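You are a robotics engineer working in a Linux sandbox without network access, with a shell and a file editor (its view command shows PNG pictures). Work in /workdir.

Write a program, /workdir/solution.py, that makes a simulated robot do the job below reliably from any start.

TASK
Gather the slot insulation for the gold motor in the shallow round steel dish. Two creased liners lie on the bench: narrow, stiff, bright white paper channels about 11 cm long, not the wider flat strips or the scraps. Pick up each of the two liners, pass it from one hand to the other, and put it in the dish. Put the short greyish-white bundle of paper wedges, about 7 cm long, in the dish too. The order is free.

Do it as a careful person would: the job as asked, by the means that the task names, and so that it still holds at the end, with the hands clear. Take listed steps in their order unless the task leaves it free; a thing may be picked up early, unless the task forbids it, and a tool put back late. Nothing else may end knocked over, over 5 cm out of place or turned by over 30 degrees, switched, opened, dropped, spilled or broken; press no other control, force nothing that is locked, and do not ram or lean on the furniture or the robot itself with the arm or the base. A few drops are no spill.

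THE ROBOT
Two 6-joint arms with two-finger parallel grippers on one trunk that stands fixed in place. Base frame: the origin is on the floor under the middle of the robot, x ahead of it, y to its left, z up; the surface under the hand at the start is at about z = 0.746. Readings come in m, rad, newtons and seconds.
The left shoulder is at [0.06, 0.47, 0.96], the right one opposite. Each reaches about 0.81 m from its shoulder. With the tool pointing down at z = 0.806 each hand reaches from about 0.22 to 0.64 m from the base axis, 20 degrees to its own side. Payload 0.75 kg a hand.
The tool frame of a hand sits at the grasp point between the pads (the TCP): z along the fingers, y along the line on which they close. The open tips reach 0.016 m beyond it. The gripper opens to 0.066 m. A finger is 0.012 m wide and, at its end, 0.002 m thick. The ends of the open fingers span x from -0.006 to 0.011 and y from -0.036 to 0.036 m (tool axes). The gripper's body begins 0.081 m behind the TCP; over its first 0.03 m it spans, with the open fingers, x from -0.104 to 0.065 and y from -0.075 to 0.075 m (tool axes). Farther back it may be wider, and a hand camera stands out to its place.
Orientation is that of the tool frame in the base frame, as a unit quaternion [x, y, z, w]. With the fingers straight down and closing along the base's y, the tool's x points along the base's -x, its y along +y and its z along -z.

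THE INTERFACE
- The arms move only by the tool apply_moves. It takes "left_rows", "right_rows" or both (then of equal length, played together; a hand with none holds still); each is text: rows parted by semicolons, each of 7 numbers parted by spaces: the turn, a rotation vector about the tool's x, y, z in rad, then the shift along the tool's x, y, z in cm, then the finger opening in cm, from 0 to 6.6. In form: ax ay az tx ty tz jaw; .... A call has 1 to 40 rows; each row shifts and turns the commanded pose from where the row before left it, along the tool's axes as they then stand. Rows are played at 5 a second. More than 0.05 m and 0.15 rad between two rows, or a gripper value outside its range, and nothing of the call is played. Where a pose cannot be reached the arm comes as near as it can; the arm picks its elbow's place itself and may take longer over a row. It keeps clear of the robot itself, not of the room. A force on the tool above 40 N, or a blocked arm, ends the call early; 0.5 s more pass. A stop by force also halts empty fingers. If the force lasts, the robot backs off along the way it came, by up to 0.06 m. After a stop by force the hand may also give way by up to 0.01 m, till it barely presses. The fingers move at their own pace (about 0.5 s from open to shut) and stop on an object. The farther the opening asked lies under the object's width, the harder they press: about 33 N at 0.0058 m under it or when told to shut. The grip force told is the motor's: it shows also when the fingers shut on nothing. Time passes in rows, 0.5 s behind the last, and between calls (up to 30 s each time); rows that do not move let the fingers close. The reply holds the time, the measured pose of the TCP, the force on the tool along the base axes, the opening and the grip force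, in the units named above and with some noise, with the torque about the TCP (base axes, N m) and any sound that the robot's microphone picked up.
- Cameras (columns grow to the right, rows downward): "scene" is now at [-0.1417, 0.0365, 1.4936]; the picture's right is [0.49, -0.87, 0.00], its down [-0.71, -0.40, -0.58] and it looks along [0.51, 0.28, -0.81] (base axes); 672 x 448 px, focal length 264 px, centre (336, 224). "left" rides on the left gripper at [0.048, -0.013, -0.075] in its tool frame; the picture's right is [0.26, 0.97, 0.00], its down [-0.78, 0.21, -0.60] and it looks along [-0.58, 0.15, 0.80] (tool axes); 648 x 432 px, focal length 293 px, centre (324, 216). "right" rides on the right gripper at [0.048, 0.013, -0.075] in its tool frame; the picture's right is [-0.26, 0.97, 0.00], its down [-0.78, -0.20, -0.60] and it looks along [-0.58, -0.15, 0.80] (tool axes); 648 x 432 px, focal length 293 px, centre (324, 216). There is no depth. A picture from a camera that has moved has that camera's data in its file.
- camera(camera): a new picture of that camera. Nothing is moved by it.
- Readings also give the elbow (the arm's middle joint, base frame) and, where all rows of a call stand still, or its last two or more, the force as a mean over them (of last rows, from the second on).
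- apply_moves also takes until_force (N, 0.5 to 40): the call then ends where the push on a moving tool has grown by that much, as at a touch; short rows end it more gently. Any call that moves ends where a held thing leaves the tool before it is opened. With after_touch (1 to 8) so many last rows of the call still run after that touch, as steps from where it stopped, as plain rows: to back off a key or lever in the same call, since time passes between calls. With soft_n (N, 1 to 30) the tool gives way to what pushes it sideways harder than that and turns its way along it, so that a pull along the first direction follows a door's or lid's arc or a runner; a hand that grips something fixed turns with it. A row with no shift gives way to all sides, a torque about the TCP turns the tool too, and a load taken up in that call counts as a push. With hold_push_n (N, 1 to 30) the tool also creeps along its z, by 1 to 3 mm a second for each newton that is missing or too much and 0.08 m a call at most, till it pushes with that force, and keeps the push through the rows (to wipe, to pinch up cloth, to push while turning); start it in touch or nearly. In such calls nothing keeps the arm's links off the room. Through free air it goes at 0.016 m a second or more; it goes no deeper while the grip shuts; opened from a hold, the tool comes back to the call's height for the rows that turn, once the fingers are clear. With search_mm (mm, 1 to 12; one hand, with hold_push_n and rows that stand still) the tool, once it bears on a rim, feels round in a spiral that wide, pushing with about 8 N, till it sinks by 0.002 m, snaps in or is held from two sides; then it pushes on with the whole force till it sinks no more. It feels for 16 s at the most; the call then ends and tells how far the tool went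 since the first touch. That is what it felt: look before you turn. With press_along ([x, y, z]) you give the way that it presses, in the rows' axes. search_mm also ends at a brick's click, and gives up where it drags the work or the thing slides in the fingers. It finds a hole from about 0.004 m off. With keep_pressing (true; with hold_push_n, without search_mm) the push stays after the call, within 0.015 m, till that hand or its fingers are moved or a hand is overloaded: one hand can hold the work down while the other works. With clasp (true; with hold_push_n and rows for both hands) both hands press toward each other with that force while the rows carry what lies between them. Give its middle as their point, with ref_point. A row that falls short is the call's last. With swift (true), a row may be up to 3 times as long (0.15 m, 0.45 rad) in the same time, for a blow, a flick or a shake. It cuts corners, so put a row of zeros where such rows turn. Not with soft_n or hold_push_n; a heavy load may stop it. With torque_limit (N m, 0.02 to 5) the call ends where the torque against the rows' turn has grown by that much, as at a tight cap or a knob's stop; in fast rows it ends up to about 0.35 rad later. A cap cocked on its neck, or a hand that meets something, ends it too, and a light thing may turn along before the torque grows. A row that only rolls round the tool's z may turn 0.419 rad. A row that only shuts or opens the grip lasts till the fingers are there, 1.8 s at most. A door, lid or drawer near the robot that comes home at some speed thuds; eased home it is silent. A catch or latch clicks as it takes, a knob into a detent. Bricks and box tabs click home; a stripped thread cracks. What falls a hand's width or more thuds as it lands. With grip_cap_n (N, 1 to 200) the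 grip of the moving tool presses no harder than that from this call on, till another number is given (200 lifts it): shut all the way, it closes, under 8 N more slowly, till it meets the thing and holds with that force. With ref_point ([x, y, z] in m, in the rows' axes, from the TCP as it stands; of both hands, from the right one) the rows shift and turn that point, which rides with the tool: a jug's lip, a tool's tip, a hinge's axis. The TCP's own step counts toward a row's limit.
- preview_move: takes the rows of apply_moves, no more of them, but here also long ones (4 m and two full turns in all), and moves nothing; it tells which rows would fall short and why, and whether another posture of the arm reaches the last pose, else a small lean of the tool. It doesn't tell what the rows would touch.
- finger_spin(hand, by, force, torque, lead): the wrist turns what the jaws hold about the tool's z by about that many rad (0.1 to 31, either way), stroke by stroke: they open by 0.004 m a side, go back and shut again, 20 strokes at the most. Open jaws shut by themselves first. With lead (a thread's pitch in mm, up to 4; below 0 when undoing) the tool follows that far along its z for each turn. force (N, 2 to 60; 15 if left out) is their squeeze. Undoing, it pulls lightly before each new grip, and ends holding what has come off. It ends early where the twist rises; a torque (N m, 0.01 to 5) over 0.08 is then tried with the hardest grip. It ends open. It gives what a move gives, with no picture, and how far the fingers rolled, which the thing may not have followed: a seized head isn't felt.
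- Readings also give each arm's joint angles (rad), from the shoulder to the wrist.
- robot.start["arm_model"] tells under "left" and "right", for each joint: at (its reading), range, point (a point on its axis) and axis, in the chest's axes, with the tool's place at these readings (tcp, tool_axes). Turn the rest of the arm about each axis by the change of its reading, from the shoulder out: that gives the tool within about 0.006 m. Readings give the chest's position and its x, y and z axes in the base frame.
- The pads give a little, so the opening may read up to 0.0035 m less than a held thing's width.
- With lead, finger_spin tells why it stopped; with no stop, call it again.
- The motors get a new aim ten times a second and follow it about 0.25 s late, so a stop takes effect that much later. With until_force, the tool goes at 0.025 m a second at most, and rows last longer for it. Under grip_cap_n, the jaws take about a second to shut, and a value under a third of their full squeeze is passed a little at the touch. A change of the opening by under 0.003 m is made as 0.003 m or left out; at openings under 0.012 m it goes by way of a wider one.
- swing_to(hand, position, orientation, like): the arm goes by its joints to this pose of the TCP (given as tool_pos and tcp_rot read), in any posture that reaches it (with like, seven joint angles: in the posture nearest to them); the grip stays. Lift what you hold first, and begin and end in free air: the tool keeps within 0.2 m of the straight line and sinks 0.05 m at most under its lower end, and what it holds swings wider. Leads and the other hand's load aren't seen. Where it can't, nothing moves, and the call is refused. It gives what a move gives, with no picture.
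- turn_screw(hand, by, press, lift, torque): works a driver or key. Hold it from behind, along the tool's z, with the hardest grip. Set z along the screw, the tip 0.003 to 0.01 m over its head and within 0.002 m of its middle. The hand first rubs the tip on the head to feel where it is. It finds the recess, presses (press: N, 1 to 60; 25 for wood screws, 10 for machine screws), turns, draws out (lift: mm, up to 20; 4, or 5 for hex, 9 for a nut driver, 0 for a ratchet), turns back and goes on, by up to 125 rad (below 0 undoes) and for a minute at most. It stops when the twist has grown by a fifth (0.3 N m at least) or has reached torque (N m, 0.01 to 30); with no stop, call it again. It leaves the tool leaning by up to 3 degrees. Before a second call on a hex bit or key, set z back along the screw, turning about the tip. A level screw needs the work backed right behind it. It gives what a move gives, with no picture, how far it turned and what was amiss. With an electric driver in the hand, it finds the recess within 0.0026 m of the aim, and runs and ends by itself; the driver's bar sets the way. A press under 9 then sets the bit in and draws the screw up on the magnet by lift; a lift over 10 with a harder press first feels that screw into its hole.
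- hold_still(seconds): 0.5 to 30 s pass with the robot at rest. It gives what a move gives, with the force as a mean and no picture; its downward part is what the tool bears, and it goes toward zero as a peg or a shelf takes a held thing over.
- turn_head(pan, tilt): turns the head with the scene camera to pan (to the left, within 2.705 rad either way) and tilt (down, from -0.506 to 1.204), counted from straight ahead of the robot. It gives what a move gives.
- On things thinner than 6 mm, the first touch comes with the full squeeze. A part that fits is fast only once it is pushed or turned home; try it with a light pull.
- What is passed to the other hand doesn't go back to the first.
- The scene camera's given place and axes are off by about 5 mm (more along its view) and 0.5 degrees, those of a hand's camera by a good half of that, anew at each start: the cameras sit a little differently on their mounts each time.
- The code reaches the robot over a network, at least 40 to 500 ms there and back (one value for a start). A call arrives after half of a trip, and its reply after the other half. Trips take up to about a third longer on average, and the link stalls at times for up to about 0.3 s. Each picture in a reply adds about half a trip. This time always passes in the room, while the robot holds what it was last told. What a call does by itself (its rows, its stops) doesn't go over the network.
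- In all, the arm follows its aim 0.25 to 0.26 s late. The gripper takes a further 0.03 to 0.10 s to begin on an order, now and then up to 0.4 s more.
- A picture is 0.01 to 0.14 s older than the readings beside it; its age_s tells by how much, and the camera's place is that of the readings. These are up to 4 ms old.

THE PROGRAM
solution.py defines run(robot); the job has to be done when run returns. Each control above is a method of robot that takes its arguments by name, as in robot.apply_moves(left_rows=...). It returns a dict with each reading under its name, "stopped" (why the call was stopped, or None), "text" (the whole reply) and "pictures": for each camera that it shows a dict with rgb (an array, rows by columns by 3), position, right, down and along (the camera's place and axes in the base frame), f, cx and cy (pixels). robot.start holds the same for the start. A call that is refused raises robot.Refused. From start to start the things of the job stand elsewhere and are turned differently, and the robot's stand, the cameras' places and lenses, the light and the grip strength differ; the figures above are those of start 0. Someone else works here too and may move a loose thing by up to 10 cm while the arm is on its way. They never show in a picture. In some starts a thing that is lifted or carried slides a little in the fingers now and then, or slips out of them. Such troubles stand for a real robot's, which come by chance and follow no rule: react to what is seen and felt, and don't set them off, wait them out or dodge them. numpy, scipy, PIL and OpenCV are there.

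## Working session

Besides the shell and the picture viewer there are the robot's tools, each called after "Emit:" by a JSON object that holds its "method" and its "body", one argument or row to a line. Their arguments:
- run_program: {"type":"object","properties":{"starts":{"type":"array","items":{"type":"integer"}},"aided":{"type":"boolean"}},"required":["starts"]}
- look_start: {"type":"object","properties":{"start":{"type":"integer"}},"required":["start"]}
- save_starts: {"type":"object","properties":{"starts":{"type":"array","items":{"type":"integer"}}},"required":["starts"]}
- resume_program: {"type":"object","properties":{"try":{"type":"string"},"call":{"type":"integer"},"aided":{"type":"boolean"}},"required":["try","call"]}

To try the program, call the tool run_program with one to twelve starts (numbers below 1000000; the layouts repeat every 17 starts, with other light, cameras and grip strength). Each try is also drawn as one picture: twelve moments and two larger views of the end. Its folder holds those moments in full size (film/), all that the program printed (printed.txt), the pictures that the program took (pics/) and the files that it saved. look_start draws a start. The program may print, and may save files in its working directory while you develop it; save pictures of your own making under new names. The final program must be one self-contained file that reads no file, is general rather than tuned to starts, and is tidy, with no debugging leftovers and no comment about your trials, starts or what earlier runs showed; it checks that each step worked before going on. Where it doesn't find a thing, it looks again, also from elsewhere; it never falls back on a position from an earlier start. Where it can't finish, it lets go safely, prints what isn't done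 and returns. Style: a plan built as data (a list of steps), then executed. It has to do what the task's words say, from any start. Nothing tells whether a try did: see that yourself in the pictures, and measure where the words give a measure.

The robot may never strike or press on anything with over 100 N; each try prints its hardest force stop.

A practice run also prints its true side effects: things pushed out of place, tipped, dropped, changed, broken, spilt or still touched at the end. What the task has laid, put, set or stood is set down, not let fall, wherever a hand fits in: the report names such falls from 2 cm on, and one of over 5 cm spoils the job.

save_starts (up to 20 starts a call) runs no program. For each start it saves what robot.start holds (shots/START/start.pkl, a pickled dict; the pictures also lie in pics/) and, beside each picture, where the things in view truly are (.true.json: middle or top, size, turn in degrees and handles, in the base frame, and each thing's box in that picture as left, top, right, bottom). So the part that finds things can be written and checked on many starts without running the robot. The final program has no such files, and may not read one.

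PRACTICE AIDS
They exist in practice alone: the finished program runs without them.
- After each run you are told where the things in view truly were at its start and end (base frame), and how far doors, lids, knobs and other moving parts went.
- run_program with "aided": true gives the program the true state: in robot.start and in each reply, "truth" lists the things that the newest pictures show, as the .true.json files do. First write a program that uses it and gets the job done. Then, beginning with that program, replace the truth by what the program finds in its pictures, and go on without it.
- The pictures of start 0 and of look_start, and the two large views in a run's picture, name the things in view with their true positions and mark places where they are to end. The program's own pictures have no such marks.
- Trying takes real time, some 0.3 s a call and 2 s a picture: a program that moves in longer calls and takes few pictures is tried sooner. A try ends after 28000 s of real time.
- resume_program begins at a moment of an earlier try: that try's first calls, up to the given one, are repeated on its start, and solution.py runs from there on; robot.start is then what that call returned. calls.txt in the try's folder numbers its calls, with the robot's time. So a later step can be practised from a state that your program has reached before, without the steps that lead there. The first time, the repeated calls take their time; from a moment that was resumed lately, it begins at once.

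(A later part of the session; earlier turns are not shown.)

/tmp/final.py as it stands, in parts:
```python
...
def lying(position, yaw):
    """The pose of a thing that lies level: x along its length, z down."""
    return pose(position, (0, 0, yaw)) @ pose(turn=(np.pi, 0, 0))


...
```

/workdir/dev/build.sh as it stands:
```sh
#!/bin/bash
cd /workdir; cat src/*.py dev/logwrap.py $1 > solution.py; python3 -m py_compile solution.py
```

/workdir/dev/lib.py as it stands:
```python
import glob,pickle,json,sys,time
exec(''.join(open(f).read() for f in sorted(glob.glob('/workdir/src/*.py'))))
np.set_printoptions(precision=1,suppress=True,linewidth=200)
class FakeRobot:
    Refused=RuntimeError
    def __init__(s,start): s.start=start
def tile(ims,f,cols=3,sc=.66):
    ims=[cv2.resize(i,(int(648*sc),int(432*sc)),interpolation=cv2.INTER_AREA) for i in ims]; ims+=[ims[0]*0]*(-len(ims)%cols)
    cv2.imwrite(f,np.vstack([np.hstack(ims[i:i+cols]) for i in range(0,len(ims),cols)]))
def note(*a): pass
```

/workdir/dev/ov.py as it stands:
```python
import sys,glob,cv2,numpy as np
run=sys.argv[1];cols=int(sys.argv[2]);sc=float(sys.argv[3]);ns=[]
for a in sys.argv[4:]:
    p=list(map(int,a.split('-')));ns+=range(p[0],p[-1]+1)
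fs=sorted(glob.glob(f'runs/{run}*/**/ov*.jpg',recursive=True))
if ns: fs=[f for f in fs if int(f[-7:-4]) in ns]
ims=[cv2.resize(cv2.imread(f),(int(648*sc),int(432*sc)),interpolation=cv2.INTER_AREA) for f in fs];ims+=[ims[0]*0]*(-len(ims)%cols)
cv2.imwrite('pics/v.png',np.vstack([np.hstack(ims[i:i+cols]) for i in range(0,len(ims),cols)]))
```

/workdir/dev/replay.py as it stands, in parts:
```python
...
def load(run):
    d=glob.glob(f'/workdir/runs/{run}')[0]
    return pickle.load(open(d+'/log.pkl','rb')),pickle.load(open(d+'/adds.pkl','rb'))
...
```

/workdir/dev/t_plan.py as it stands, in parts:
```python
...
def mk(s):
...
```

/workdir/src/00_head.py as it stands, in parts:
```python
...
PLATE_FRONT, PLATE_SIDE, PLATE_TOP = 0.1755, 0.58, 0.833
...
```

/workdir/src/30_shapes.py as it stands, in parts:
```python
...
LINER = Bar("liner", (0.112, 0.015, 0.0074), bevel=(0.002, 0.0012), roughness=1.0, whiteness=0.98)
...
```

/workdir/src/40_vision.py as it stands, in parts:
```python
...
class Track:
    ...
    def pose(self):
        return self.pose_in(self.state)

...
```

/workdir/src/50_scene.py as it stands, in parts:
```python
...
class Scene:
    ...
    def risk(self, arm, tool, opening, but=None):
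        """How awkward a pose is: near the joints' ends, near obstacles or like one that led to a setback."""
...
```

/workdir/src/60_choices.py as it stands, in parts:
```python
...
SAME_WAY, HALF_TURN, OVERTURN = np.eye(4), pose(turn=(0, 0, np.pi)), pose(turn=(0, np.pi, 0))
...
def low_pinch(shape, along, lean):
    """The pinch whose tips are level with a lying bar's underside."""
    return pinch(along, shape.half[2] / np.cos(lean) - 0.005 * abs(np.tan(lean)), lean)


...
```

```bash
cd /workdir && bash dev/build.sh && cp -r src bak/src_047
```

```text
(no output)
```

Emit:
{"method": "run_program", "body": {
  "starts": [63872,10009,420106,853829,700501,7,272,4017]
}}

```text
start 63872: the program ran to its end; ended at 527 s after 241 calls; force stops 0; side effects: none; picture: runs/047_start63872/film.png
truly, at the start (base frame, m): creased slot liner middle [0.677, -0.461, 0.762], turned 168.0 degrees; steel parts dish middle [0.696, -0.673, 0.779], turned -55.0 degrees; creased slot liner middle [0.527, -0.604, 0.762], turned -127.0 degrees; short wedge bundle middle [0.456, -0.772, 0.765], turned 44.0 degrees
truly, at the end (base frame, m): creased slot liner middle [0.691, -0.684, 0.775], turned 81.0 degrees; steel parts dish middle [0.696, -0.673, 0.779], turned -55.0 degrees; creased slot liner middle [0.698, -0.66, 0.775], turned -100.0 degrees; short wedge bundle middle [0.716, -0.682, 0.787], turned 0.0 degrees; open varnish can middle [0.479, -0.951, 0.843], turned 64.0 degrees
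Both liners and the wedge bundle are in the dish.

start 10009: the program ran to its end; ended at 535 s after 315 calls; force stops 0; side effects: none; picture: runs/047_start10009/film.png
truly, at the start (base frame, m): creased slot liner middle [0.756, -0.537, 0.764], turned 164.0 degrees; steel parts dish middle [0.694, -0.705, 0.781], turned 124.0 degrees; creased slot liner middle [0.574, -0.617, 0.764], turned 141.0 degrees; short wedge bundle middle [0.549, -0.805, 0.767], turned 51.0 degrees
truly, at the end (base frame, m): creased slot liner middle [0.695, -0.705, 0.791], turned 69.0 degrees; steel parts dish middle [0.694, -0.705, 0.781], turned 124.0 degrees; creased slot liner middle [0.702, -0.688, 0.777], turned 65.0 degrees
Both liners and the wedge bundle are in the dish.

start 420106: the program ran to its end; ended at 794 s after 316 calls; force stops 0; side effects: liner on the floor; liner was dropped, not set down; creased slot liner was let fall 88 cm into its place; picture: runs/047_start420106/film.png
truly, at the start (base frame, m): creased slot liner middle [0.401, 0.725, 0.763], turned -7.0 degrees; steel parts dish middle [0.594, 0.788, 0.78], turned 147.0 degrees; creased slot liner middle [0.604, 0.493, 0.763], turned 108.0 degrees; short wedge bundle middle [0.686, 0.554, 0.766], turned 135.0 degrees
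truly, at the end (base frame, m): steel parts dish middle [0.594, 0.788, 0.78], turned 147.0 degrees; creased slot liner middle [0.597, 0.776, 0.776], turned 108.0 degrees; short wedge bundle middle [0.599, 0.793, 0.784], turned 120.0 degrees
Setback in hand_over: stopped in row 1 (right hand): the held thing left the tool; the commanded pose is now the measured one
Not done: a liner is not in the dish; a liner was not passed over.

start 853829: the program ran to its end; ended at 261 s after 140 calls; force stops 0; side effects: none; picture: runs/047_start853829/film.png
truly, at the start (base frame, m): creased slot liner middle [0.342, 0.075, 0.761], turned -5.0 degrees; steel parts dish middle [0.574, -0.046, 0.778], turned 161.0 degrees; creased slot liner middle [0.339, -0.096, 0.761], turned 77.0 degrees; short wedge bundle middle [0.533, -0.22, 0.764], turned 91.0 degrees; open varnish can middle [0.681, -0.324, 0.842], turned 111.0 degrees; white wire offcut middle [0.659, -0.445, 0.759], turned 91.0 degrees; paper scrap middle [0.692, -0.132, 0.758], turned 91.0 degrees; red wire offcut middle [0.744, -0.182, 0.759], turned 91.0 degrees; flat liner blank middle [0.559, -0.585, 0.758], its own corners [[0.577, -0.529, 0.757], [0.543, -0.529, 0.757], [0.542, -0.641, 0.757], [0.575, -0.641, 0.757]], 100% lying open; flat steel bar middle [0.718, -0.426, 0.763], turned 145.0 degrees
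truly, at the end (base frame, m): creased slot liner middle [0.584, -0.057, 0.774], turned 120.0 degrees; steel parts dish middle [0.574, -0.046, 0.778], turned 161.0 degrees; creased slot liner middle [0.569, -0.035, 0.774], turned 120.0 degrees; short wedge bundle middle [0.57, -0.052, 0.786], turned 175.0 degrees; flat liner blank middle [0.559, -0.585, 0.758], its own corners [[0.577, -0.529, 0.757], [0.543, -0.529, 0.757], [0.542, -0.641, 0.757], [0.575, -0.641, 0.757]], 100% lying open
Both liners and the wedge bundle are in the dish.

start 700501: the program ran to its end; ended at 268 s after 146 calls; force stops 0; side effects: none; picture: runs/047_start700501/film.png
truly, at the start (base frame, m): creased slot liner middle [0.439, 0.219, 0.759], turned 49.0 degrees; steel parts dish middle [0.466, 0.038, 0.776], turned 32.0 degrees; creased slot liner middle [0.297, 0.057, 0.759], turned -148.0 degrees; short wedge bundle middle [0.494, -0.119, 0.762], turned 95.0 degrees; open varnish can middle [0.648, -0.212, 0.841], turned 115.0 degrees; paper scrap middle [0.549, 0.446, 0.757], turned 95.0 degrees; paper scrap middle [0.646, -0.019, 0.756], turned 95.0 degrees; paper offcut middle [0.663, 0.011, 0.756], its own corners [[0.649, 0.016, 0.756], [0.652, 0.0, 0.756], [0.677, 0.006, 0.756], [0.674, 0.022, 0.756]], 100% lying open; red wire offcut middle [0.702, -0.066, 0.757], turned 95.0 degrees; white wire offcut middle [0.635, -0.334, 0.757], turned 95.0 degrees
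truly, at the end (base frame, m): creased slot liner middle [0.477, 0.029, 0.772], turned 141.0 degrees; steel parts dish middle [0.466, 0.038, 0.776], turned 32.0 degrees; creased slot liner middle [0.457, 0.042, 0.772], turned -41.0 degrees; short wedge bundle middle [0.464, 0.031, 0.784], turned 140.0 degrees; flat liner blank middle [0.545, -0.48, 0.756], its own corners [[0.558, -0.424, 0.756], [0.525, -0.426, 0.756], [0.531, -0.537, 0.756], [0.565, -0.535, 0.756]], 100% lying open; flat liner blank middle [0.557, -0.615, 0.756], its own corners [[0.566, -0.557, 0.756], [0.532, -0.562, 0.756], [0.549, -0.673, 0.756], [0.582, -0.668, 0.756]], 100% lying open
Both liners and the wedge bundle are in the dish.

start 7: the program ran to its end; ended at 338 s after 191 calls; force stops 1, the hardest at 48 N; side effects: none; picture: runs/047_start7/film.png
truly, at the start (base frame, m): creased slot liner middle [0.32, -0.091, 0.745], turned -97.0 degrees; steel parts dish middle [0.505, -0.304, 0.762], turned 118.0 degrees; creased slot liner middle [0.25, -0.297, 0.745], turned -60.0 degrees; short wedge bundle middle [0.262, -0.417, 0.748], turned 48.0 degrees; open varnish can middle [0.296, -0.594, 0.827], turned 68.0 degrees; paper scrap middle [0.438, -0.463, 0.742], turned 48.0 degrees; paper offcut middle [0.471, -0.455, 0.742], its own corners [[0.465, -0.442, 0.742], [0.456, -0.455, 0.742], [0.477, -0.469, 0.742], [0.486, -0.456, 0.742]], 100% lying open; red wire offcut middle [0.44, -0.536, 0.743], turned 48.0 degrees; flat steel bar middle [0.252, -0.693, 0.747], turned 101.0 degrees
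truly, at the end (base frame, m): creased slot liner middle [0.508, -0.314, 0.758], turned -90.0 degrees; steel parts dish middle [0.505, -0.304, 0.762], turned 118.0 degrees; creased slot liner middle [0.507, -0.291, 0.758], turned -89.0 degrees; short wedge bundle middle [0.507, -0.303, 0.77], turned 90.0 degrees; open varnish can middle [0.296, -0.594, 0.827], turned 68.0 degrees; paper scrap middle [0.438, -0.463, 0.742], turned 48.0 degrees; red wire offcut middle [0.44, -0.536, 0.743], turned 48.0 degrees; paper offcut middle [0.471, -0.455, 0.742], its own corners [[0.465, -0.442, 0.742], [0.456, -0.455, 0.742], [0.477, -0.469, 0.742], [0.486, -0.456, 0.742]], 100% lying open; flat steel bar middle [0.252, -0.693, 0.747], turned 101.0 degrees; cotton tape bobbin middle [0.333, -0.786, 0.778], turned 7.0 degrees
Setback in pick_up: stopped in row 1 (right hand): the force on the tool passed its limit at 48 N (the readings are from after the stop); the commanded pose is now the measured one
Both liners and the wedge bundle are in the dish.

start 272: the program ran to its end; ended at 423 s after 222 calls; force stops 0; side effects: none; picture: runs/047_start272/film.png
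truly, at the start (base frame, m): creased slot liner middle [0.42, 0.748, 0.762], turned -160.0 degrees; steel parts dish middle [0.653, 0.75, 0.779], turned 143.0 degrees; creased slot liner middle [0.567, 0.506, 0.762], turned 40.0 degrees; short wedge bundle middle [0.733, 0.531, 0.765], turned 138.0 degrees
truly, at the end (base frame, m): creased slot liner middle [0.66, 0.732, 0.775], turned -71.0 degrees; steel parts dish middle [0.653, 0.75, 0.779], turned 143.0 degrees; creased slot liner middle [0.649, 0.767, 0.775], turned 107.0 degrees; short wedge bundle middle [0.65, 0.748, 0.782], turned 108.0 degrees
Both liners and the wedge bundle are in the dish.

start 4017: the program ran to its end; ended at 358 s after 200 calls; force stops 0; side effects: none; picture: runs/047_start4017/film.png
truly, at the start (base frame, m): creased slot liner middle [0.344, 0.164, 0.756], turned -64.0 degrees; steel parts dish middle [0.516, 0.127, 0.773], turned -92.0 degrees; creased slot liner middle [0.289, 0.003, 0.756], turned -137.0 degrees; short wedge bundle middle [0.501, -0.075, 0.759], turned 95.0 degrees; open varnish can middle [0.654, -0.169, 0.837], turned 115.0 degrees
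truly, at the end (base frame, m): creased slot liner middle [0.514, 0.114, 0.769], turned 69.0 degrees; steel parts dish middle [0.516, 0.127, 0.773], turned -92.0 degrees; creased slot liner middle [0.522, 0.137, 0.769], turned 66.0 degrees; short wedge bundle middle [0.511, 0.118, 0.781], turned -154.0 degrees; flat liner blank middle [0.548, -0.437, 0.753], its own corners [[0.562, -0.38, 0.753], [0.528, -0.382, 0.753], [0.533, -0.494, 0.753], [0.567, -0.492, 0.753]], 100% lying open; flat liner blank middle [0.559, -0.572, 0.753], its own corners [[0.568, -0.514, 0.753], [0.534, -0.518, 0.753], [0.549, -0.629, 0.753], [0.583, -0.625, 0.753]], 100% lying open; paper scrap middle [0.554, 0.295, 0.754], turned 95.0 degrees
Both liners and the wedge bundle are in the dish.
```

```bash
cd /workdir && python3 dev/health.py 047; grep -n -B22 -A3 SETBACK runs/047_start420106/notes.txt | cut -c1-170; grep -n -B12 -A3 SETBACK runs/047_start7/notes.txt | cut -c1-170
```

```text
047_start10009 s1 s2 pR0 ER0 pL0 hR0 dR0 pR2 dR2 NR1 NR1 pR1 ER1 pL1 hR1 dR1 | 97 lag15.0 F9.4; 114 touch [-4.1  0.  -7.6]; 125 touch [-0.5 -0.4 -8.3]; 133 touch [ 1.  -0.5 -8.2]; 180 lag22.55 F4.8; 215 lag25.49 F9.5; #41 lay_ edge 0.71 d3 sk1 sz-0
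047_start272 s1 pL0 EL0 pR0 hL0 dL0 pL1 EL1 pR1 hL1 dL1 pL2 dL2 | #34 hand liner 0.72 d17 sk5 sz-7; 183 lag18.0 F9.8
047_start4017 pR1 hL1 dL1 pL0 BL0 pR0 hL0 dL0 pR2 BR2 pL2 dL2 | 142 touch [ 0.3  0.4 -4.7]
047_start420106 pL1 EL1 pR1 hL1 ! s1 s2 s3 s4 s5 s6 s7 s8 pL0 EL0 pR0 hL0 dL0 pL2 dL2 s1 s2 s3 s4 s5 s6 s7 s8 s1 s2 s3 s4 s5 s6 s7 s8 | 67 SETBACK stopped in row 1 (right hand): the held thing left the tool; the commanded pose is now the measured
047_start63872 s1 pR0 ER0 pL0 hR0 dR0 NR1 pR1 ER1 pL1 hR1 dR1 pR2 dR2 | 96 lag24.0 F9.7; 109 touch [  0.3   1.4 -12.8]
047_start7 pL0 hR0 dR0 pR1 BR1 pL1 hR1 dR1 pR2 ! pR2 dR2 | 143 lag0.0 F23.0; 145 SETBACK stopped in row 1 (right hand): the force on the tool passed its limit at 48 N (the readings are fr; 169 lag0.0 F20.9
047_start700501 pL1 hR1 dR1 pR0 hL0 dL0 pR2 dR2 | 117 touch [-2.5  0.2 -7.3]; 126 touch [-2.3  2.1 -6.6]
047_start853829 pL1 hR1 dR1 pL0 hR0 dR0 pR2 dR2 | 
22- 26 #7 edge  ok 0.89 d [3.4 0.  0.1] r [ 0.   0.  -0.5] skew [-0.8 -0.2  3. ] sz [0. 0.] play [-0.  0.  0.]
23- 28 #8 edge  ok 0.95 d [3.5 0.  0.3] r [ 0.  -0.  -0.5] skew [-0.7 -0.2  3. ] sz [-0.  0.] play [0.1 0.  0. ]
24- 35 lower [-0.2 -0.3  0.4] lag 0.0 Fz 7.2 6.1
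25- 35 placed [-16.2   0.4  -4.1] wanted [-16.    0.   -3.7] [-72.9 -43.7  67.8   0.6  66.6 103. ]
26- 39 travel left arch 0.0 off [ 1.2 -0.2  0.5] [ -0.2 -95.3  92.3   0.2  93.   -0.1]
27- 40 96s pick_up right 1
28- 41 travel right arch 0.0 off [ 0.1  0.3 -4.5] [  70.9  -48.4   57.     0.    82.1 -109.5]
29- 42 #9 liner ok 0.93 d [ 0.2 -5.7  2.2] r [ 0.3 -0.  -1.4] skew [-0.5  0.2  0.5] sz [-0.1  1.2] play [-0. -0.  0.]
30- 44 #10 liner ok 0.99 d [ 0.2 -4.   1.3] r [ 0.8 -0.2 -0.9] skew [-0.1  0.4  1.1] sz [-0.2  1.7] play [0.1 0.3 0. ]
31- 47 #11 liner ok 0.97 d [-0.2 -3.6  0.6] r [ 1.5 -0.7 -0.6] skew [-0.1  0.4  1.4] sz [-0.2  1.9] play [ 0.2  0.3 -0.1]
32- 51 lower [-0.6 -2.  -2.6] lag 0.0 Fz 2.1 5.7
33- 52 #12 liner ok 0.98 d [-0.6 -3.1  0.7] r [ 2.2 -0.8 -0.5] skew [-0.   0.3  1.6] sz [-0.1  1.9] play [ 0.3  0.4 -0.1]
34- 52 touch [-0.3  2.2  2.4] grip [0. 0. 0.]
35- 53 closed right 14.0 15.1
36- 54 124s hand_over left 1
37- 54 meet [340.   -0.  938.6] -15.0 lean -28.0
38- 55 travel right arch 0.0 off [-0.1  0.1 -3.5] [ 43.7 -47.9 104.3 -36.5 -61.3 -70.8]
39- 56 travel left arch 0.0 off [-0.7  0.6 -1.4] [ -40.2  -53.   118.    54.2  -74.8 -110.3]
40- 57 #13 liner ok 0.87 d [ 7.  -2.  -4.2] r [-3.9  4.  -2.9] skew [ 2.4 -1.9  1.1] sz [-0.   2.8] play [ 0. -0. -0.]
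41- 59 #14 liner ok 0.9 d [ 4.2  1.9 -1.8] r [-7.5  5.5 -1.2] skew [ 3.1 -1.7  2.3] sz [-0.   2.8] play [-0.2  0.3  0.2]
42- 62 #15 liner ok 0.88 d [ 3.6  1.8 -2.2] r [-11.2   5.9  -1.3] skew [ 3.2 -1.3  1.9] sz [-0.1  4.1] play [-0.4 -0.3  0.3]
43- 66 take [-0.5 -2.4 -0. ] [ 0.5 -0.2  0.2]
44: 67 SETBACK stopped in row 1 (right hand): the held thing left the tool; the commanded pose is now the measured one
45- 67 161s withdraw
46- 72 travel left arch 0.0 off [ 2.5 -0.1 -0.6] [  0.1 -95.3  92.5  -0.2  92.4   0.2]
47- 77 travel right arch 0.0 off [ 0.  -0.8  0. ] [ -0.3 -95.4  92.5   0.2  93.1   0.1]
75-117 #26 dish ok 0.8 d [-0.  -0.4  0.1] r [ 0.4  0.  -0. ] skew [ 0.1 -0.5 -1.7] sz [ 0.9 -3.5] play [ 0.1  0.1 -0.1]
76-124 lower [2.6 0.9 6.8] lag 9.0 Fz 13.4 6.9
77-124 placed [  2.7 -12.  -10.5] wanted [ -0.  -11.   -3.7] [ 23.7 -45.3  90.6 -10.4  28.7  33.6]
78-128 travel right arch 0.0 off [0.3 0.4 1. ] [  0.2 -95.8  92.6  -0.1  92.7   0.6]
79-129 245s pick_up right 2
80-130 travel right arch 0.0 off [1.9 1.6 0.6] [  11.7  -92.   133.8   -0.    47.7 -124.3]
81-131 #27 wedge ok 0.98 d [ 8.7 -3.2 -6.8] r [-0.1  0.6  0.2] skew [-0.3  1.8 -0.1] sz [-0.3 -2.1] play [-0.  0. -0.]
82-133 #28 wedge ok 0.85 d [ 7.8 -3.  -8.3] r [-0.1  0.5  0.4] skew [-0.6  1.6 -0.1] sz [-0.2 -1.5] play [ 0.  -0.  -0.1]
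83-136 #29 wedge ok 0.84 d [  6.5  -1.2 -10. ] r [-0.3  1.1  0.5] skew [-0.5  0.7 -0.1] sz [-0.1  0.4] play [ 0.7  0.1 -0.1]
84-143 lower [ 1.2 -0.9  3.2] lag 0.0 Fz 23.0 7.3
85-144 #30 wedge ok 0.82 d [ 7.2 -1.7 -9.6] r [-0.5  0.8  0.5] skew [-0.4  1.1 -0. ] sz [-0.6  0.8] play [-0.5  0.2  0.1]
86-144 touch [-0.6  0.1 -2.8] grip [  0.   0. 180.]
87:145 SETBACK stopped in row 1 (right hand): the force on the tool passed its limit at 48 N (the readings are from after the stop); the commanded pose is now the measure
88-145 269s withdraw
89-152 travel right arch 0.0 off [ 0.5 -0.9 -0.9] [ -0.2 -95.3  92.5  -0.   93.1   0. ]
90-153 283s survey
```

View /workdir/runs/047_start420106/film.png

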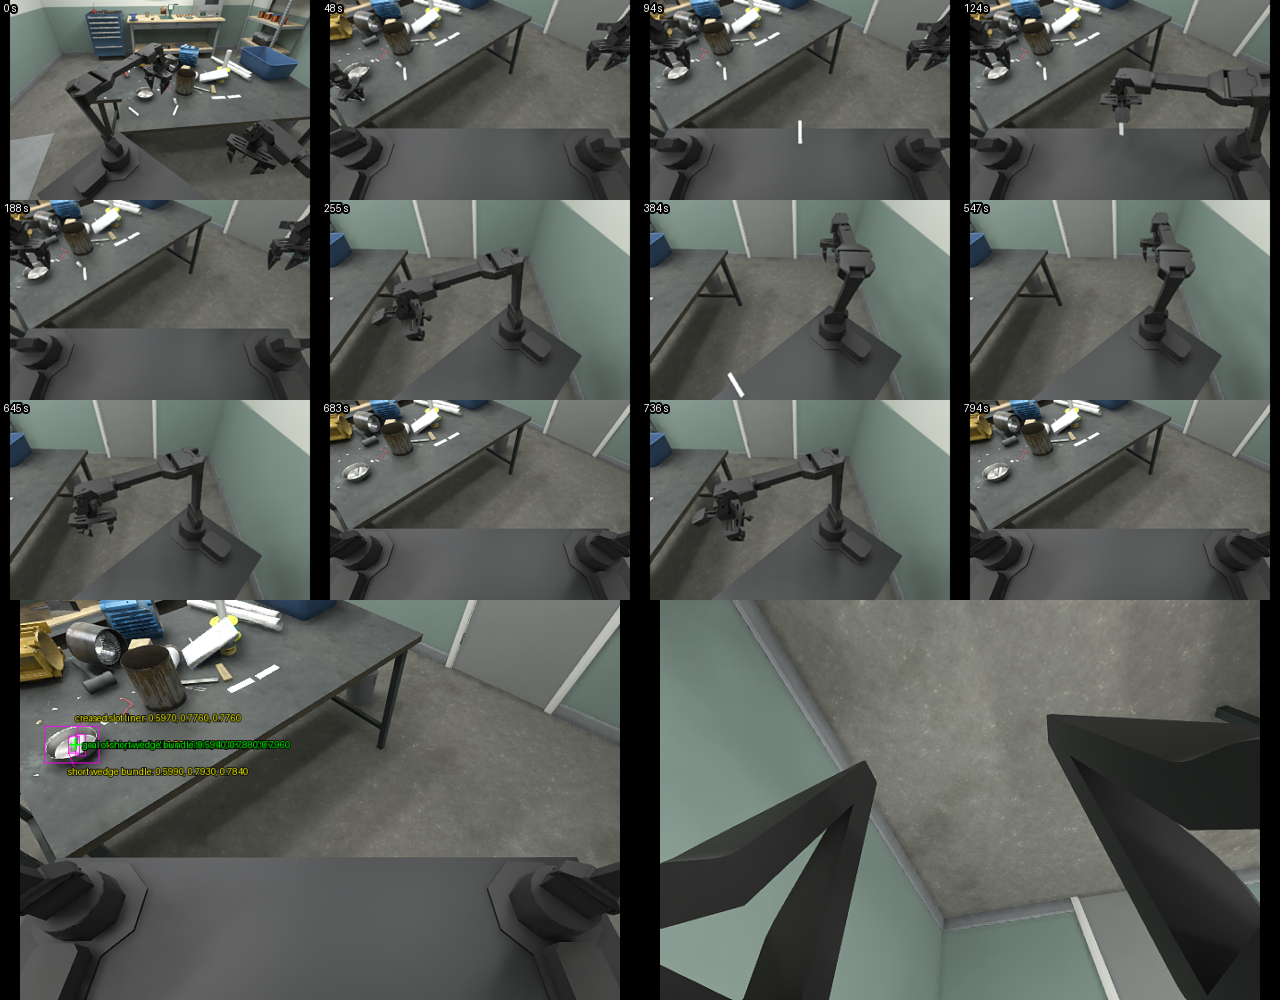

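```bash
cd /workdir && python3 - <<'E'
import pickle,glob,numpy as np
L=pickle.load(open('/workdir/runs/047_start420106/log.pkl','rb'))
for i in list(range(52,58))+list(range(61,72)):
    n,k,r=L[i]
    if 'left_grip_width' in r: print(i,n,[x for x in k if 'rows' in x],r['time_s'],'L',r['left_grip_width'],r['left_grip_force'],r['left_ft_force'],r['left_tool_pos'],'R',r['right_grip_width'],r['right_grip_force'],r['right_ft_force'],r['right_tool_pos'],[l for l in r['text'].split('\n') if 'sound' in l or 'heard' in l])
print(L[67][1]); print(L[67][2]['text'][:400])
E
python3 dev/ov.py 047_start420106 2 1.0 12-15
```

```text
53 apply_moves ['right_rows'] 121.3 L 0.0659 0.0 [1.4, 0.2, 4.1] [0.3299, 0.4699, 1.0792] R 0.014 15.1 [-3.2, -8.3, 2.0] [0.2026, -0.0055, 0.8459] []
54 apply_moves ['right_rows'] 124.0 L 0.0659 0.1 [0.5, -0.3, 4.0] [0.3299, 0.4699, 1.0792] R 0.014 15.4 [0.3, -1.1, -10.1] [0.2026, -0.0068, 0.9434] []
55 apply_moves ['right_rows'] 133.3 L 0.0659 0.1 [1.0, 0.5, 4.3] [0.3299, 0.4699, 1.0792] R 0.0124 16.6 [2.3, 4.4, 4.8] [0.3795, -0.0201, 0.9351] []
56 apply_moves ['left_rows'] 141.3 L 0.0659 0.1 [2.2, -1.5, 6.6] [0.2913, 0.0698, 0.9329] R 0.0124 16.6 [1.8, 4.2, 4.2] [0.3795, -0.0202, 0.9351] []
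61 apply_moves ['left_rows'] 151.5 L 0.0373 0.0 [-7.8, 10.3, 6.5] [0.3426, 0.0094, 0.9327] R 0.0124 16.3 [1.7, 3.8, 4.6] [0.3795, -0.0202, 0.9351] []
63 apply_moves ['left_rows'] 154.4 L 0.0373 0.0 [0.4, 1.8, -11.5] [0.3429, 0.0093, 0.9365] R 0.0124 16.6 [3.3, 4.8, 4.6] [0.3795, -0.0202, 0.9351] []
64 apply_moves ['left_rows'] 155.8 L 0.0373 0.1 [-8.1, 10.1, 3.6] [0.3432, 0.0097, 0.9323] R 0.0124 16.2 [2.8, 4.4, 4.2] [0.3795, -0.0202, 0.9351] []
65 apply_moves ['left_rows'] 157.3 L 0.0373 0.1 [-0.6, -1.6, -9.9] [0.3442, 0.0104, 0.9349] R 0.0124 16.4 [2.2, 4.5, 5.4] [0.3795, -0.0202, 0.9351] []
66 apply_moves ['left_rows'] 158.7 L 0.0373 0.0 [3.9, -3.1, -8.9] [0.3438, 0.0093, 0.9365] R 0.0124 16.4 [2.9, 4.1, 3.9] [0.3795, -0.0202, 0.9351] []
67 apply_moves ['left_rows'] 160.7 L 0.0 20.9 [1.0, -0.7, -1.6] [0.3422, 0.0092, 0.9368] R 0.0 9.4 [-0.3, -0.8, -0.7] [0.3791, -0.0204, 0.9349] []
68 hold_still [] 162.6 L 0.0 21.2 [1.1, -0.4, -2.1] [0.3422, 0.0092, 0.9368] R 0.0 8.6 [-0.5, -1.0, -0.5] [0.3791, -0.0204, 0.9349] []
69 apply_moves ['left_rows'] 164.0 L 0.0081 0.1 [0.4, -1.1, -2.0] [0.3422, 0.0092, 0.9368] R 0.0 9.9 [-0.5, 0.1, -0.3] [0.3791, -0.0204, 0.9349] []
70 apply_moves ['left_rows'] 165.8 L 0.0081 0.0 [10.0, -11.2, -7.9] [0.3368, 0.0794, 0.9649] R 0.0 9.4 [-0.2, -0.4, 0.2] [0.3791, -0.0204, 0.9349] []
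71 swing_to [] 166.9 L 0.0081 0.1 [6.0, -6.1, -2.8] [0.3358, 0.0809, 0.9634] R 0.0 9.1 [-1.1, -0.7, -1.3] [0.3791, -0.0204, 0.9349] []
{'left_rows': '0.000000 0.000000 0.000000 -0.000000 0.000000 0.000000 0.000000; 0.000000 0.000000 0.000000 -0.000000 0.000000 0.000000 0.000000', 'grip_cap_n': 16}
time_s: 160.7
left_tool_pos: [0.3422, 0.0092, 0.9368]
left_tcp_rot: [-0.03, 0.782, -0.621, 0.039]
left_ft_force: [1.0, -0.7, -1.6]
left_mean force: [3.82, -3.29, -9.02]
left_ft_torque: [-0.17, 0.05, -0.02]
left_grip_width: 0.0
left_grip_force: 20.9
left_joint angles: [0.794, 0.426, 0.0, 2.002, -0.958, -0.84, 2.126]
left_elbow: [0.185, 0.3432, 1.2089]
right_tool_pos: [0.3791, -0.0204, 0.9349]
right
```

View /workdir/pics/v.png

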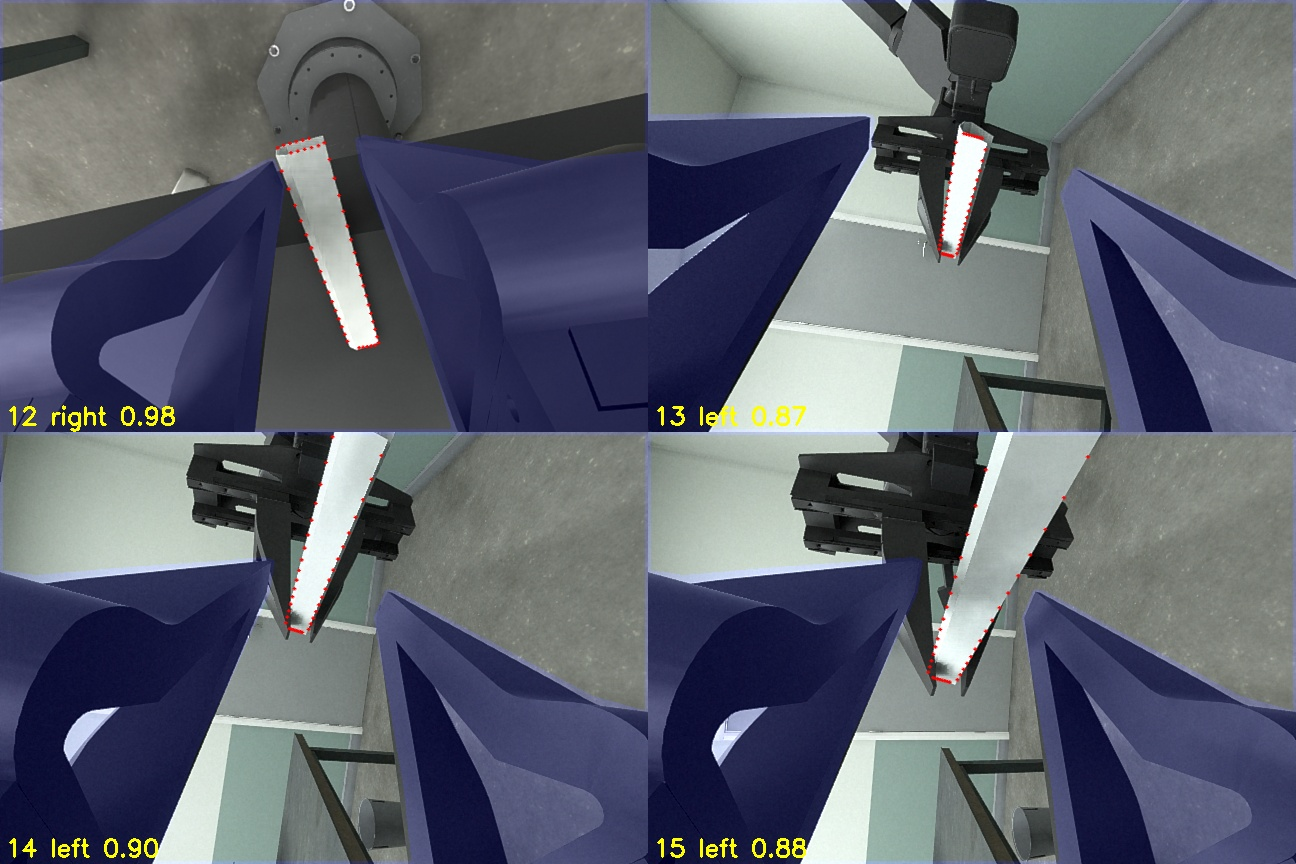

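```bash
cd /workdir && ls runs/*/log.pkl | wc -l; cat > dev/t_slide.py <<'E'
from lib import *
import re
from multiprocessing import Pool
def one(d):
    try: L=pickle.load(open(d+'/log.pkl','rb')); N=open(d+'/notes.txt').read()
    except Exception: return [],[]
    steps=[(int(m[1]),m[2]) for m in re.finditer(r'(\d+) \d+s (\w+)',N)]
    ev=[];W=[]
    for side in('left','right'):
        prev=None
        for i,(n,k,r) in enumerate(L):
            if not isinstance(r,dict) or f'{side}_grip_width' not in r: continue
            w,f=r[f'{side}_grip_width']*1e3,r[f'{side}_grip_force']
            if f>5 and w<16.5:
                if prev and prev>5 and abs(w-prev)>0.35:
                    st=[s for j,s in steps if j<i][-1:]
                    ev.append(f'{d.split("/")[-1]} {i} {side} {st} {prev:.1f}->{w:.1f} {[x[:1] for x in k if "rows" in x]}')
                if not prev and w>5: W.append(w)
                prev=w
            else: prev=None
    T=[np.array(m[1].split(),float) for m in re.finditer(r'take \[(.*?)\]',N)]
    return ev,(T,W)
ds=[f[:-8] for f in sorted(glob.glob('/workdir/runs/*/log.pkl'))]
with Pool(2) as p: R=p.map(one,ds)
for ev,_ in R:
    for e in ev: print(e)
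T=np.array([t for _,x in R if x for t in x[0]]);W=[w for _,x in R if x for w in x[1]]
print(len(T),np.percentile(abs(T),[50,90,97,100],axis=0)); print(len(W),np.percentile(W,[0,1,5,25,50,75,95,100]))
E
python3 dev/t_slide.py; python3 dev/ov.py 047_start420106 3 0.66 27-32
```

```text
147
020_start1003 21 right ['hand_over'] 14.2->13.8 ['r']
020_start900017 32 left ['hand_over'] 14.3->13.9 ['r']
027_start258 112 right ['lay_on_ledge'] 14.3->13.8 ['r']
028_start204 30 left ['hand_over'] 14.4->14.0 ['r']
028_start209 82 left ['hand_over'] 14.6->14.0 ['r']
035_start4009 256 right ['hand_over'] 14.1->13.7 ['r']
035_start4009 261 right ['hand_over'] 13.7->12.8 ['l']
035_start4009 267 right ['withdraw'] 12.6->0.0 ['l']
037_start4017 81 left ['put_in_dish'] 14.1->13.7 ['l']
038_start4012 21 right ['hand_over'] 14.2->13.8 ['r']
047_start420106 55 right ['hand_over'] 14.0->12.4 ['r']
047_start420106 67 right ['hand_over'] 12.4->0.0 ['l']
253 [[0.4 0.5 0.3]
 [0.9 1.1 0.8]
 [1.2 1.6 1. ]
 [2.3 5.4 1.3]]
575 [13.6 13.8 13.9 14.  14.1 14.1 14.3 14.8]
```

View /workdir/pics/v.png

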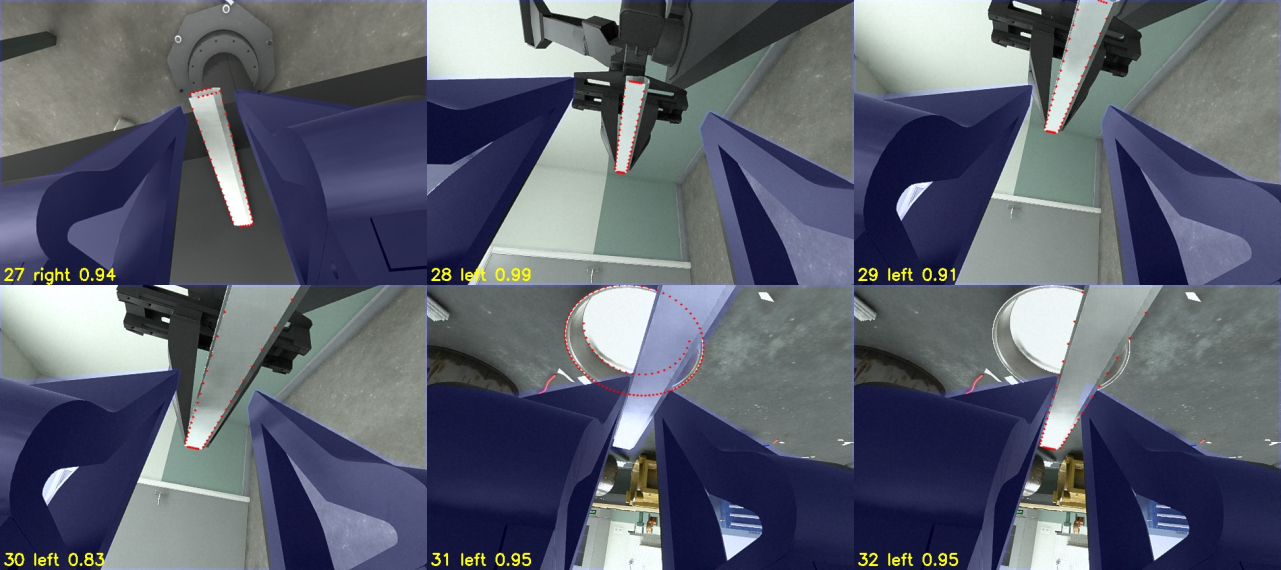

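```bash
cd /workdir && cat > dev/t_slide2.py <<'E'
from t_plan import *
X=[]
for f in sorted(glob.glob('/workdir/runs/*/adds.pkl')):
    for a in pickle.load(open(f,'rb')):
        if a['callers'][0] in('look_at_load','check_hold') and a['shape']=='liner':
            X.append(a['state'][0]*1e3)
            if abs(a['state'][0])>0.003 or abs(a['state'][4])>.1: print(f.split('/')[-2],a['callers'][2],a['seen'],round(a['support'],2),a['state'][:3]*1e3,np.degrees(a['state'][3:6]))
print(len(X),np.percentile(np.abs(X),[50,90,97]))
sc=mk(272); th=sc.things[0]
for inset in (0.016,0.012):
    th.pose=lying((PLATE_FRONT-inset,0,PLATE_TOP+LINER.half[2]),0)
    for along in (0.034,0.039,0.042,0.046):
        print(inset,along,[round(min(sc.risk(sc.arms[1],th.pose@e@low_pinch(LINER,along,np.radians(l)),0.029,but=th) for e in(SAME_WAY,HALF_TURN)),1) for l in(-16,-8,0,8,16,23)])
E
python3 dev/t_slide2.py; grep -h -A1 "edge .*ok" runs/0[34]*/notes.txt | grep -c edge; grep -h "placed .*wanted \[-16" runs/0[34]*/notes.txt | cut -c1-40 | awk '{printf "%s ", $0} NR%4==0{print ""}'; grep -h -A2 "pick_up" runs/0[34]*/notes.txt | grep -A1 "travel.*\[ *-\?7[0-9]\.[0-9]* " | grep liner | cut -c1-70
```

```text
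009_start14 execute False 0.49 [ 3.  -1.9 -2.7] [-0.2  2.6  0.3]
009_start14 execute True 0.81 [7.1 1.3 0.9] [-0.1 -5.7  1. ]
009_start14 execute True 0.81 [-5.3  0.2 -0. ] [-0.2  2.9  1.5]
009_start2 execute True 0.77 [-4.2  0.7  4.4] [-0.4 -0.6  0.2]
009_start2 execute True 0.69 [-4.5  0.1  0.7] [0.4 2.3 0.9]
009_start3 execute True 0.67 [-4.6  0.2  0.4] [ 0.2 -0.7  0.2]
009_start3 execute True 0.72 [3.2 0.9 2.9] [-0.2 -5.1  0.6]
009_start7 execute False 0.0 [5.8 0.6 0.1] [-0.7  3.6  0.2]
009_start7 execute False 0.43 [ 5.5  1.9 -2.5] [ 0.1 -0.   0.7]
009_start9 execute False 0.4 [ 5.2  1.8 -1.9] [-0.6 -0.6  0.1]
010_start108 execute True 0.68 [-3.9  0.   0. ] [-0.9  2.2  0.2]
010_start112 execute False 0.47 [-8.2  0.2 -5.5] [-0.6 -9.4  1.7]
010_start112 execute True 0.74 [-5.2  0.   1.5] [-1.5  2.1 -0.6]
010_start112 execute True 0.68 [-3.1 -0.  -0.5] [-1.  -2.9  1. ]
010_start113 execute True 0.81 [-4.1  0.   0.7] [-1.1  1.   0. ]
010_start113 execute True 0.64 [-3.1  0.   0.1] [0.5 4.  0.5]
010_start114 execute False 0.49 [-3.1  0.3 -1.1] [-1.   3.1 -0.2]
010_start114 execute True 0.94 [-4.2  0.1  2.3] [0.5 2.7 1.3]
010_start118 execute False 0.55 [11.2  0.   1.4] [-0.5 -7.   1. ]
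010_start118 execute True 0.84 [ 3.9 -0.1 -4.1] [-1.   0.8 -0.3]
015_start21 execute False 0.39 [-3.2 -0.  -1.2] [ 0.  -1.4  0.7]
015_start21 execute True 0.55 [-4.2  0.  -0.2] [0.3 1.6 0.1]
015_start22 execute True 0.79 [-6.1 -0.1  0.8] [ 1.1  2.6 -0.1]
015_start26 execute True 0.96 [ 5.   0.1 -5.6] [1.3 0.6 0.4]
015_start27 execute False 0.41 [-3.7  0.3 -4.7] [-0.2 -2.1  0.4]
015_start28 execute True 0.81 [-4.6 -0.   1.4] [-0.9  1.  -0.1]
015_start28 execute True 0.65 [-3.3  0.   0.5] [-1.   2.3  0.3]
015_start32 execute True 0.85 [ 4.5 -0.1 -3.3] [-1.4 -1.  -0.1]
015_start42 execute True 0.75 [ 5.2  0.1 -3.2] [ 1.2 -1.7  0.9]
017_start2 put_in_dish True 0.97 [-3.3 -0.1  2.1] [-2.4  1.4 -1.3]
017_start6 put_in_dish True 0.98 [-5.3 -0.   4.5] [-1.8  1.5 -0.5]
018_start26 put_in_dish True 0.85 [ 5.2 -0.  -2.7] [ 0.  1. -0.]
018_start64 put_in_dish True 0.92 [ 3.4  0.  -3.3] [ 0.4 -0.   1. ]
018_start65 put_in_dish True 0.95 [ 5.5  0.1 -1. ] [-0.1 -1.  -0. ]
019_start2 put_in_dish True 0.94 [ 3.6 -0.1 -2.9] [-0.6  0.1 -0.5]
019_start3 put_in_dish True 0.95 [ 3.2 -0.  -2.3] [-0.5  0.7  0.2]
019_start4 put_in_dish True 0.94 [ 3.7  0.1 -1.2] [-0.  -1.2  0.9]
019_start5 put_in_dish True 0.99 [ 3.4 -0.1 -1.6] [ 0.4  1.7 -0.8]
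020_start10009 put_in_dish True 0.93 [-3.7  0.1  0.5] [-0.9  2.6  0.7]
020_start500001 put_in_dish True 0.95 [ 3.3  0.  -2.3] [0.2 0.6 0.7]
020_start500001 put_in_dish True 0.96 [-3.6  0.1  3.5] [-0.3  1.4  0.6]
027_start223 put_in_dish True 0.96 [3.6 0.  0.3] [2.1 1.4 0.2]
027_start258 put_in_dish True 0.8 [ 3.9  0.1 -0. ] [ 0.7 -0.6  0.3]
027_start272 put_in_dish True 0.85 [ 3.6 -0.  -0.6] [-0.3 -2.3  0.1]
028_start215 put_in_dish True 0.73 [-3.3 -0.1  3. ] [-0.4  0.7  0.7]
029_start3001 lay_on_ledge True 0.84 [ 3.  -0.   1.7] [-0.6  8.3 -0. ]
035_start4005 put_in_dish True 0.92 [-4.4  0.   4.1] [ 1.  -1.   1.2]
035_start4007 put_in_dish True 0.77 [-3.4  0.   1.2] [2.6 1.4 1.2]
035_start4008 put_in_dish True 0.98 [-4.9 -0.1  3.8] [-1.9  1.6  0.1]
037_start4011 put_in_dish True 0.91 [-3.5 -0.1  2.4] [-0.4  1.5 -1.1]
037_start4015 put_in_dish True 0.98 [ 3.1 -0.  -2.7] [-0.2  0.9  0.4]
038_start987131 put_in_dish True 0.83 [ 4.2 -0.  -0.9] [-0.6 -2.2  0. ]
039_start281161 put_in_dish True 0.88 [ 3.2 -0.  -1.2] [-1.2 -1.   0.3]
039_start700501 put_in_dish True 0.89 [-3.3 -0.1  1.1] [-1.4  1.9 -0.5]
047_start7 put_in_dish True 0.9 [ 3.1  0.  -2. ] [ 1.2 -0.3 -0.3]
047_start700501 put_in_dish True 0.9 [-3.7 -0.1  2.3] [-1.3  3.1 -1. ]
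387 [1.  3.4 5.2]
0.016 0.034 [np.float64(3.5), np.float64(3.5), np.float64(3.3), np.float64(3.1), np.float64(3.0), np.float64(3.4)]
0.016 0.039 [np.float64(2.0), np.float64(1.9), np.float64(1.8), np.float64(1.7), np.float64(2.1), np.float64(2.6)]
0.016 0.042 [np.float64(1.4), np.float64(1.4), np.float64(1.3), np.float64(1.3), np.float64(1.7), np.float64(2.0)]
0.016 0.046 [np.float64(0.9), np.float64(0.9), np.float64(0.8), np.float64(1.0), np.float64(1.2), np.float64(1.4)]
0.012 0.034 [np.float64(2.2), np.float64(2.2), np.float64(2.1), np.float64(1.9), np.float64(2.3), np.float64(2.8)]
0.012 0.039 [np.float64(1.3), np.float64(1.2), np.float64(1.2), np.float64(1.2), np.float64(1.5), np.float64(1.9)]
0.012 0.042 [np.float64(0.9), np.float64(0.9), np.float64(0.8), np.float64(1.0), np.float64(1.2), np.float64(1.4)]
0.012 0.046 [np.float64(0.7), np.float64(0.6), np.float64(0.6), np.float64(0.7), np.float64(0.8), np.float64(1.0)]
381
 43 placed [-15.2  -0.8  -4.1] wanted [-  42 placed [-15.8  -0.2  -4.3] wanted [-  42 placed [-15.7  -1.3  -4.4] wanted [-  42 placed [-15.7  -0.2  -3.4] wanted [- 
284 placed [-16.   -0.7  -3.7] wanted [-  42 placed [-15.4   0.2  -3.7] wanted [- 233 placed [-15.3  -0.   -4.5] wanted [-  39 placed [-17.1   1.   -3.5] wanted [- 
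122 placed [-17.8   2.2  -2.3] wanted [-  36 placed [-15.8  -0.9  -4.1] wanted [- 132 placed [-16.1  -0.1  -3.8] wanted [-  35 placed [-16.    1.   -3.9] wanted [- 
128 placed [-15.7  -0.2  -4.2] wanted [-  45 placed [-15.5  -1.3  -3.7] wanted [- 255 placed [-16.8   0.2  -3.2] wanted [-  41 placed [-16.    0.2  -4.6] wanted [- 
129 placed [-15.9   0.1  -3.5] wanted [-  35 placed [-16.2   0.4  -4.1] wanted [- 148 placed [-17.4  -1.9  -2.7] wanted [-  41 placed [-15.7  -0.9  -3.7] wanted [- 
154 placed [-15.9   0.9  -4. ] wanted [-  52 #9 liner ok 0.98 d [0.6 1.2 1.9] r [-0.2  0.4 -2.4] skew [ 0.5 -1.
 51 #9 liner ok 0.96 d [-0.2  0.5  1.6] r [-0.3  0.4 -2.3] skew [ 0.7 
 51 #9 liner ok 0.95 d [ 0.9  2.1 -0.1] r [-0.4  0.3 -1.9] skew [ 1.  
 51 #9 liner ok 0.96 d [-0.1  0.4  0.8] r [-0.2  0.3 -2.3] skew [ 0.5 
293 #55 liner ok 0.92 d [0.1 0.9 0.9] r [-0.3  0.3 -1.9] skew [ 0.8 -1
  8 #1 liner ok 0.97 d [-14.5  16.    5.8] r [-0.3 -0.7 -1.9] skew [1.
  8 #1 liner ok 0.97 d [ 5.1 -7.  -4. ] r [-0.1 -0.3 -0.5] skew [-0.1 
  8 #1 liner ok 0.97 d [-14.4  16.2   5.2] r [-0.3 -0.7 -1.8] skew [1.
 63 #12 liner ok 0.95 d [-11.7  -2.3   5.4] r [ 0.4 -0.  -0.9] skew [-
  8 #1 liner ok 0.95 d [-9.2 -3.2  3.9] r [ 0.4 -0.2  1.7] skew [-1.2 
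  8 #1 liner ok 0.97 d [-7.  16.3  6.7] r [-0.2 -0.6 -1.7] skew [1.6 2
 57 #12 liner ok 0.92 d [ 6.1 -1.8  3.3] r [0.5 0.  1.4] skew [-1.6  0
  8 #1 liner ok 0.98 d [ 8.5  2.8 -8.3] r [ 0.1 -0.1  1.5] skew [-0.4 
 58 #12 liner ok 0.9 d [8.2 0.5 3.4] r [0.5 0.1 1.7] skew [-1.6  0.3  
 47 #9 liner ok 0.94 d [1.3 1.6 1.3] r [-0.1  0.2 -2.5] skew [ 0.1 -0.
130 #28 liner ok 0.89 d [ 7.1 -0.3 -1.3] r [ 0.  -0.3 -2.3] skew [-0.1
 65 #12 liner ok 0.95 d [ 0.1 -2.1  3.2] r [-0.5 -0.1  2.6] skew [ 1. 
  8 #1 liner ok 0.97 d [-3.4 10.2  4.9] r [-0.  -0.5 -1.8] skew [0.7 2
 55 #12 liner ok 0.94 d [-9.4  9.1  8.3] r [ 0.1 -0.2  1.3] skew [0.1 
 43 #9 liner ok 0.92 d [0.2 0.8 6.3] r [-0.1 -0.1  1.1] skew [ 0.3  0.
139 #28 liner ok 0.88 d [-1.1  2.5  6.5] r [-0.3  0.   0.7] skew [ 0.8
 42 #9 liner ok 0.94 d [ 0.5 -1.3  6.2] r [-0.  -0.1  1.1] skew [ 0.1 
135 #28 liner ok 0.89 d [-0.9  2.1  5.4] r [-0.3 -0.1  1.1] skew [ 0.6
 54 #9 liner ok 0.96 d [0.6 1.  1.5] r [-0.2  0.4 -2.4] skew [ 0.4 -1.
264 #45 liner ok 0.87 d [ 3.2 -1.1  2.7] r [-0.1  0.2 -1.6] skew [ 0.3
 49 #9 liner ok 0.89 d [-3.1 14.5  3.7] r [ 0.3 -0.1  2.7] skew [-1.6 
137 #28 liner ok 0.89 d [-3.5 15.1  5.7] r [ 0.2 -0.   2.7] skew [-1.2
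 42 #9 liner ok 0.93 d [ 0.2 -5.7  2.2] r [ 0.3 -0.  -1.4] skew [-0.5 
157 #24 liner ok 0.9 d [ 3.7 -1.1  0.8] r [ 0.  -0.4 -1.1] skew [0.  1
 49 #9 liner ok 0.92 d [0.  0.5 6.6] r [-0.  -0.   1.4] skew [ 0.1  0.
162 #32 liner ok 0.9 d [-0.7  0.9  5.6] r [-0.2 -0.1  1. ] skew [ 0.6 
 57 #12 liner ok 0.95 d [-0.8 -2.3  3.7] r [-0.5 -0.1  2.6] skew [ 1.1
```

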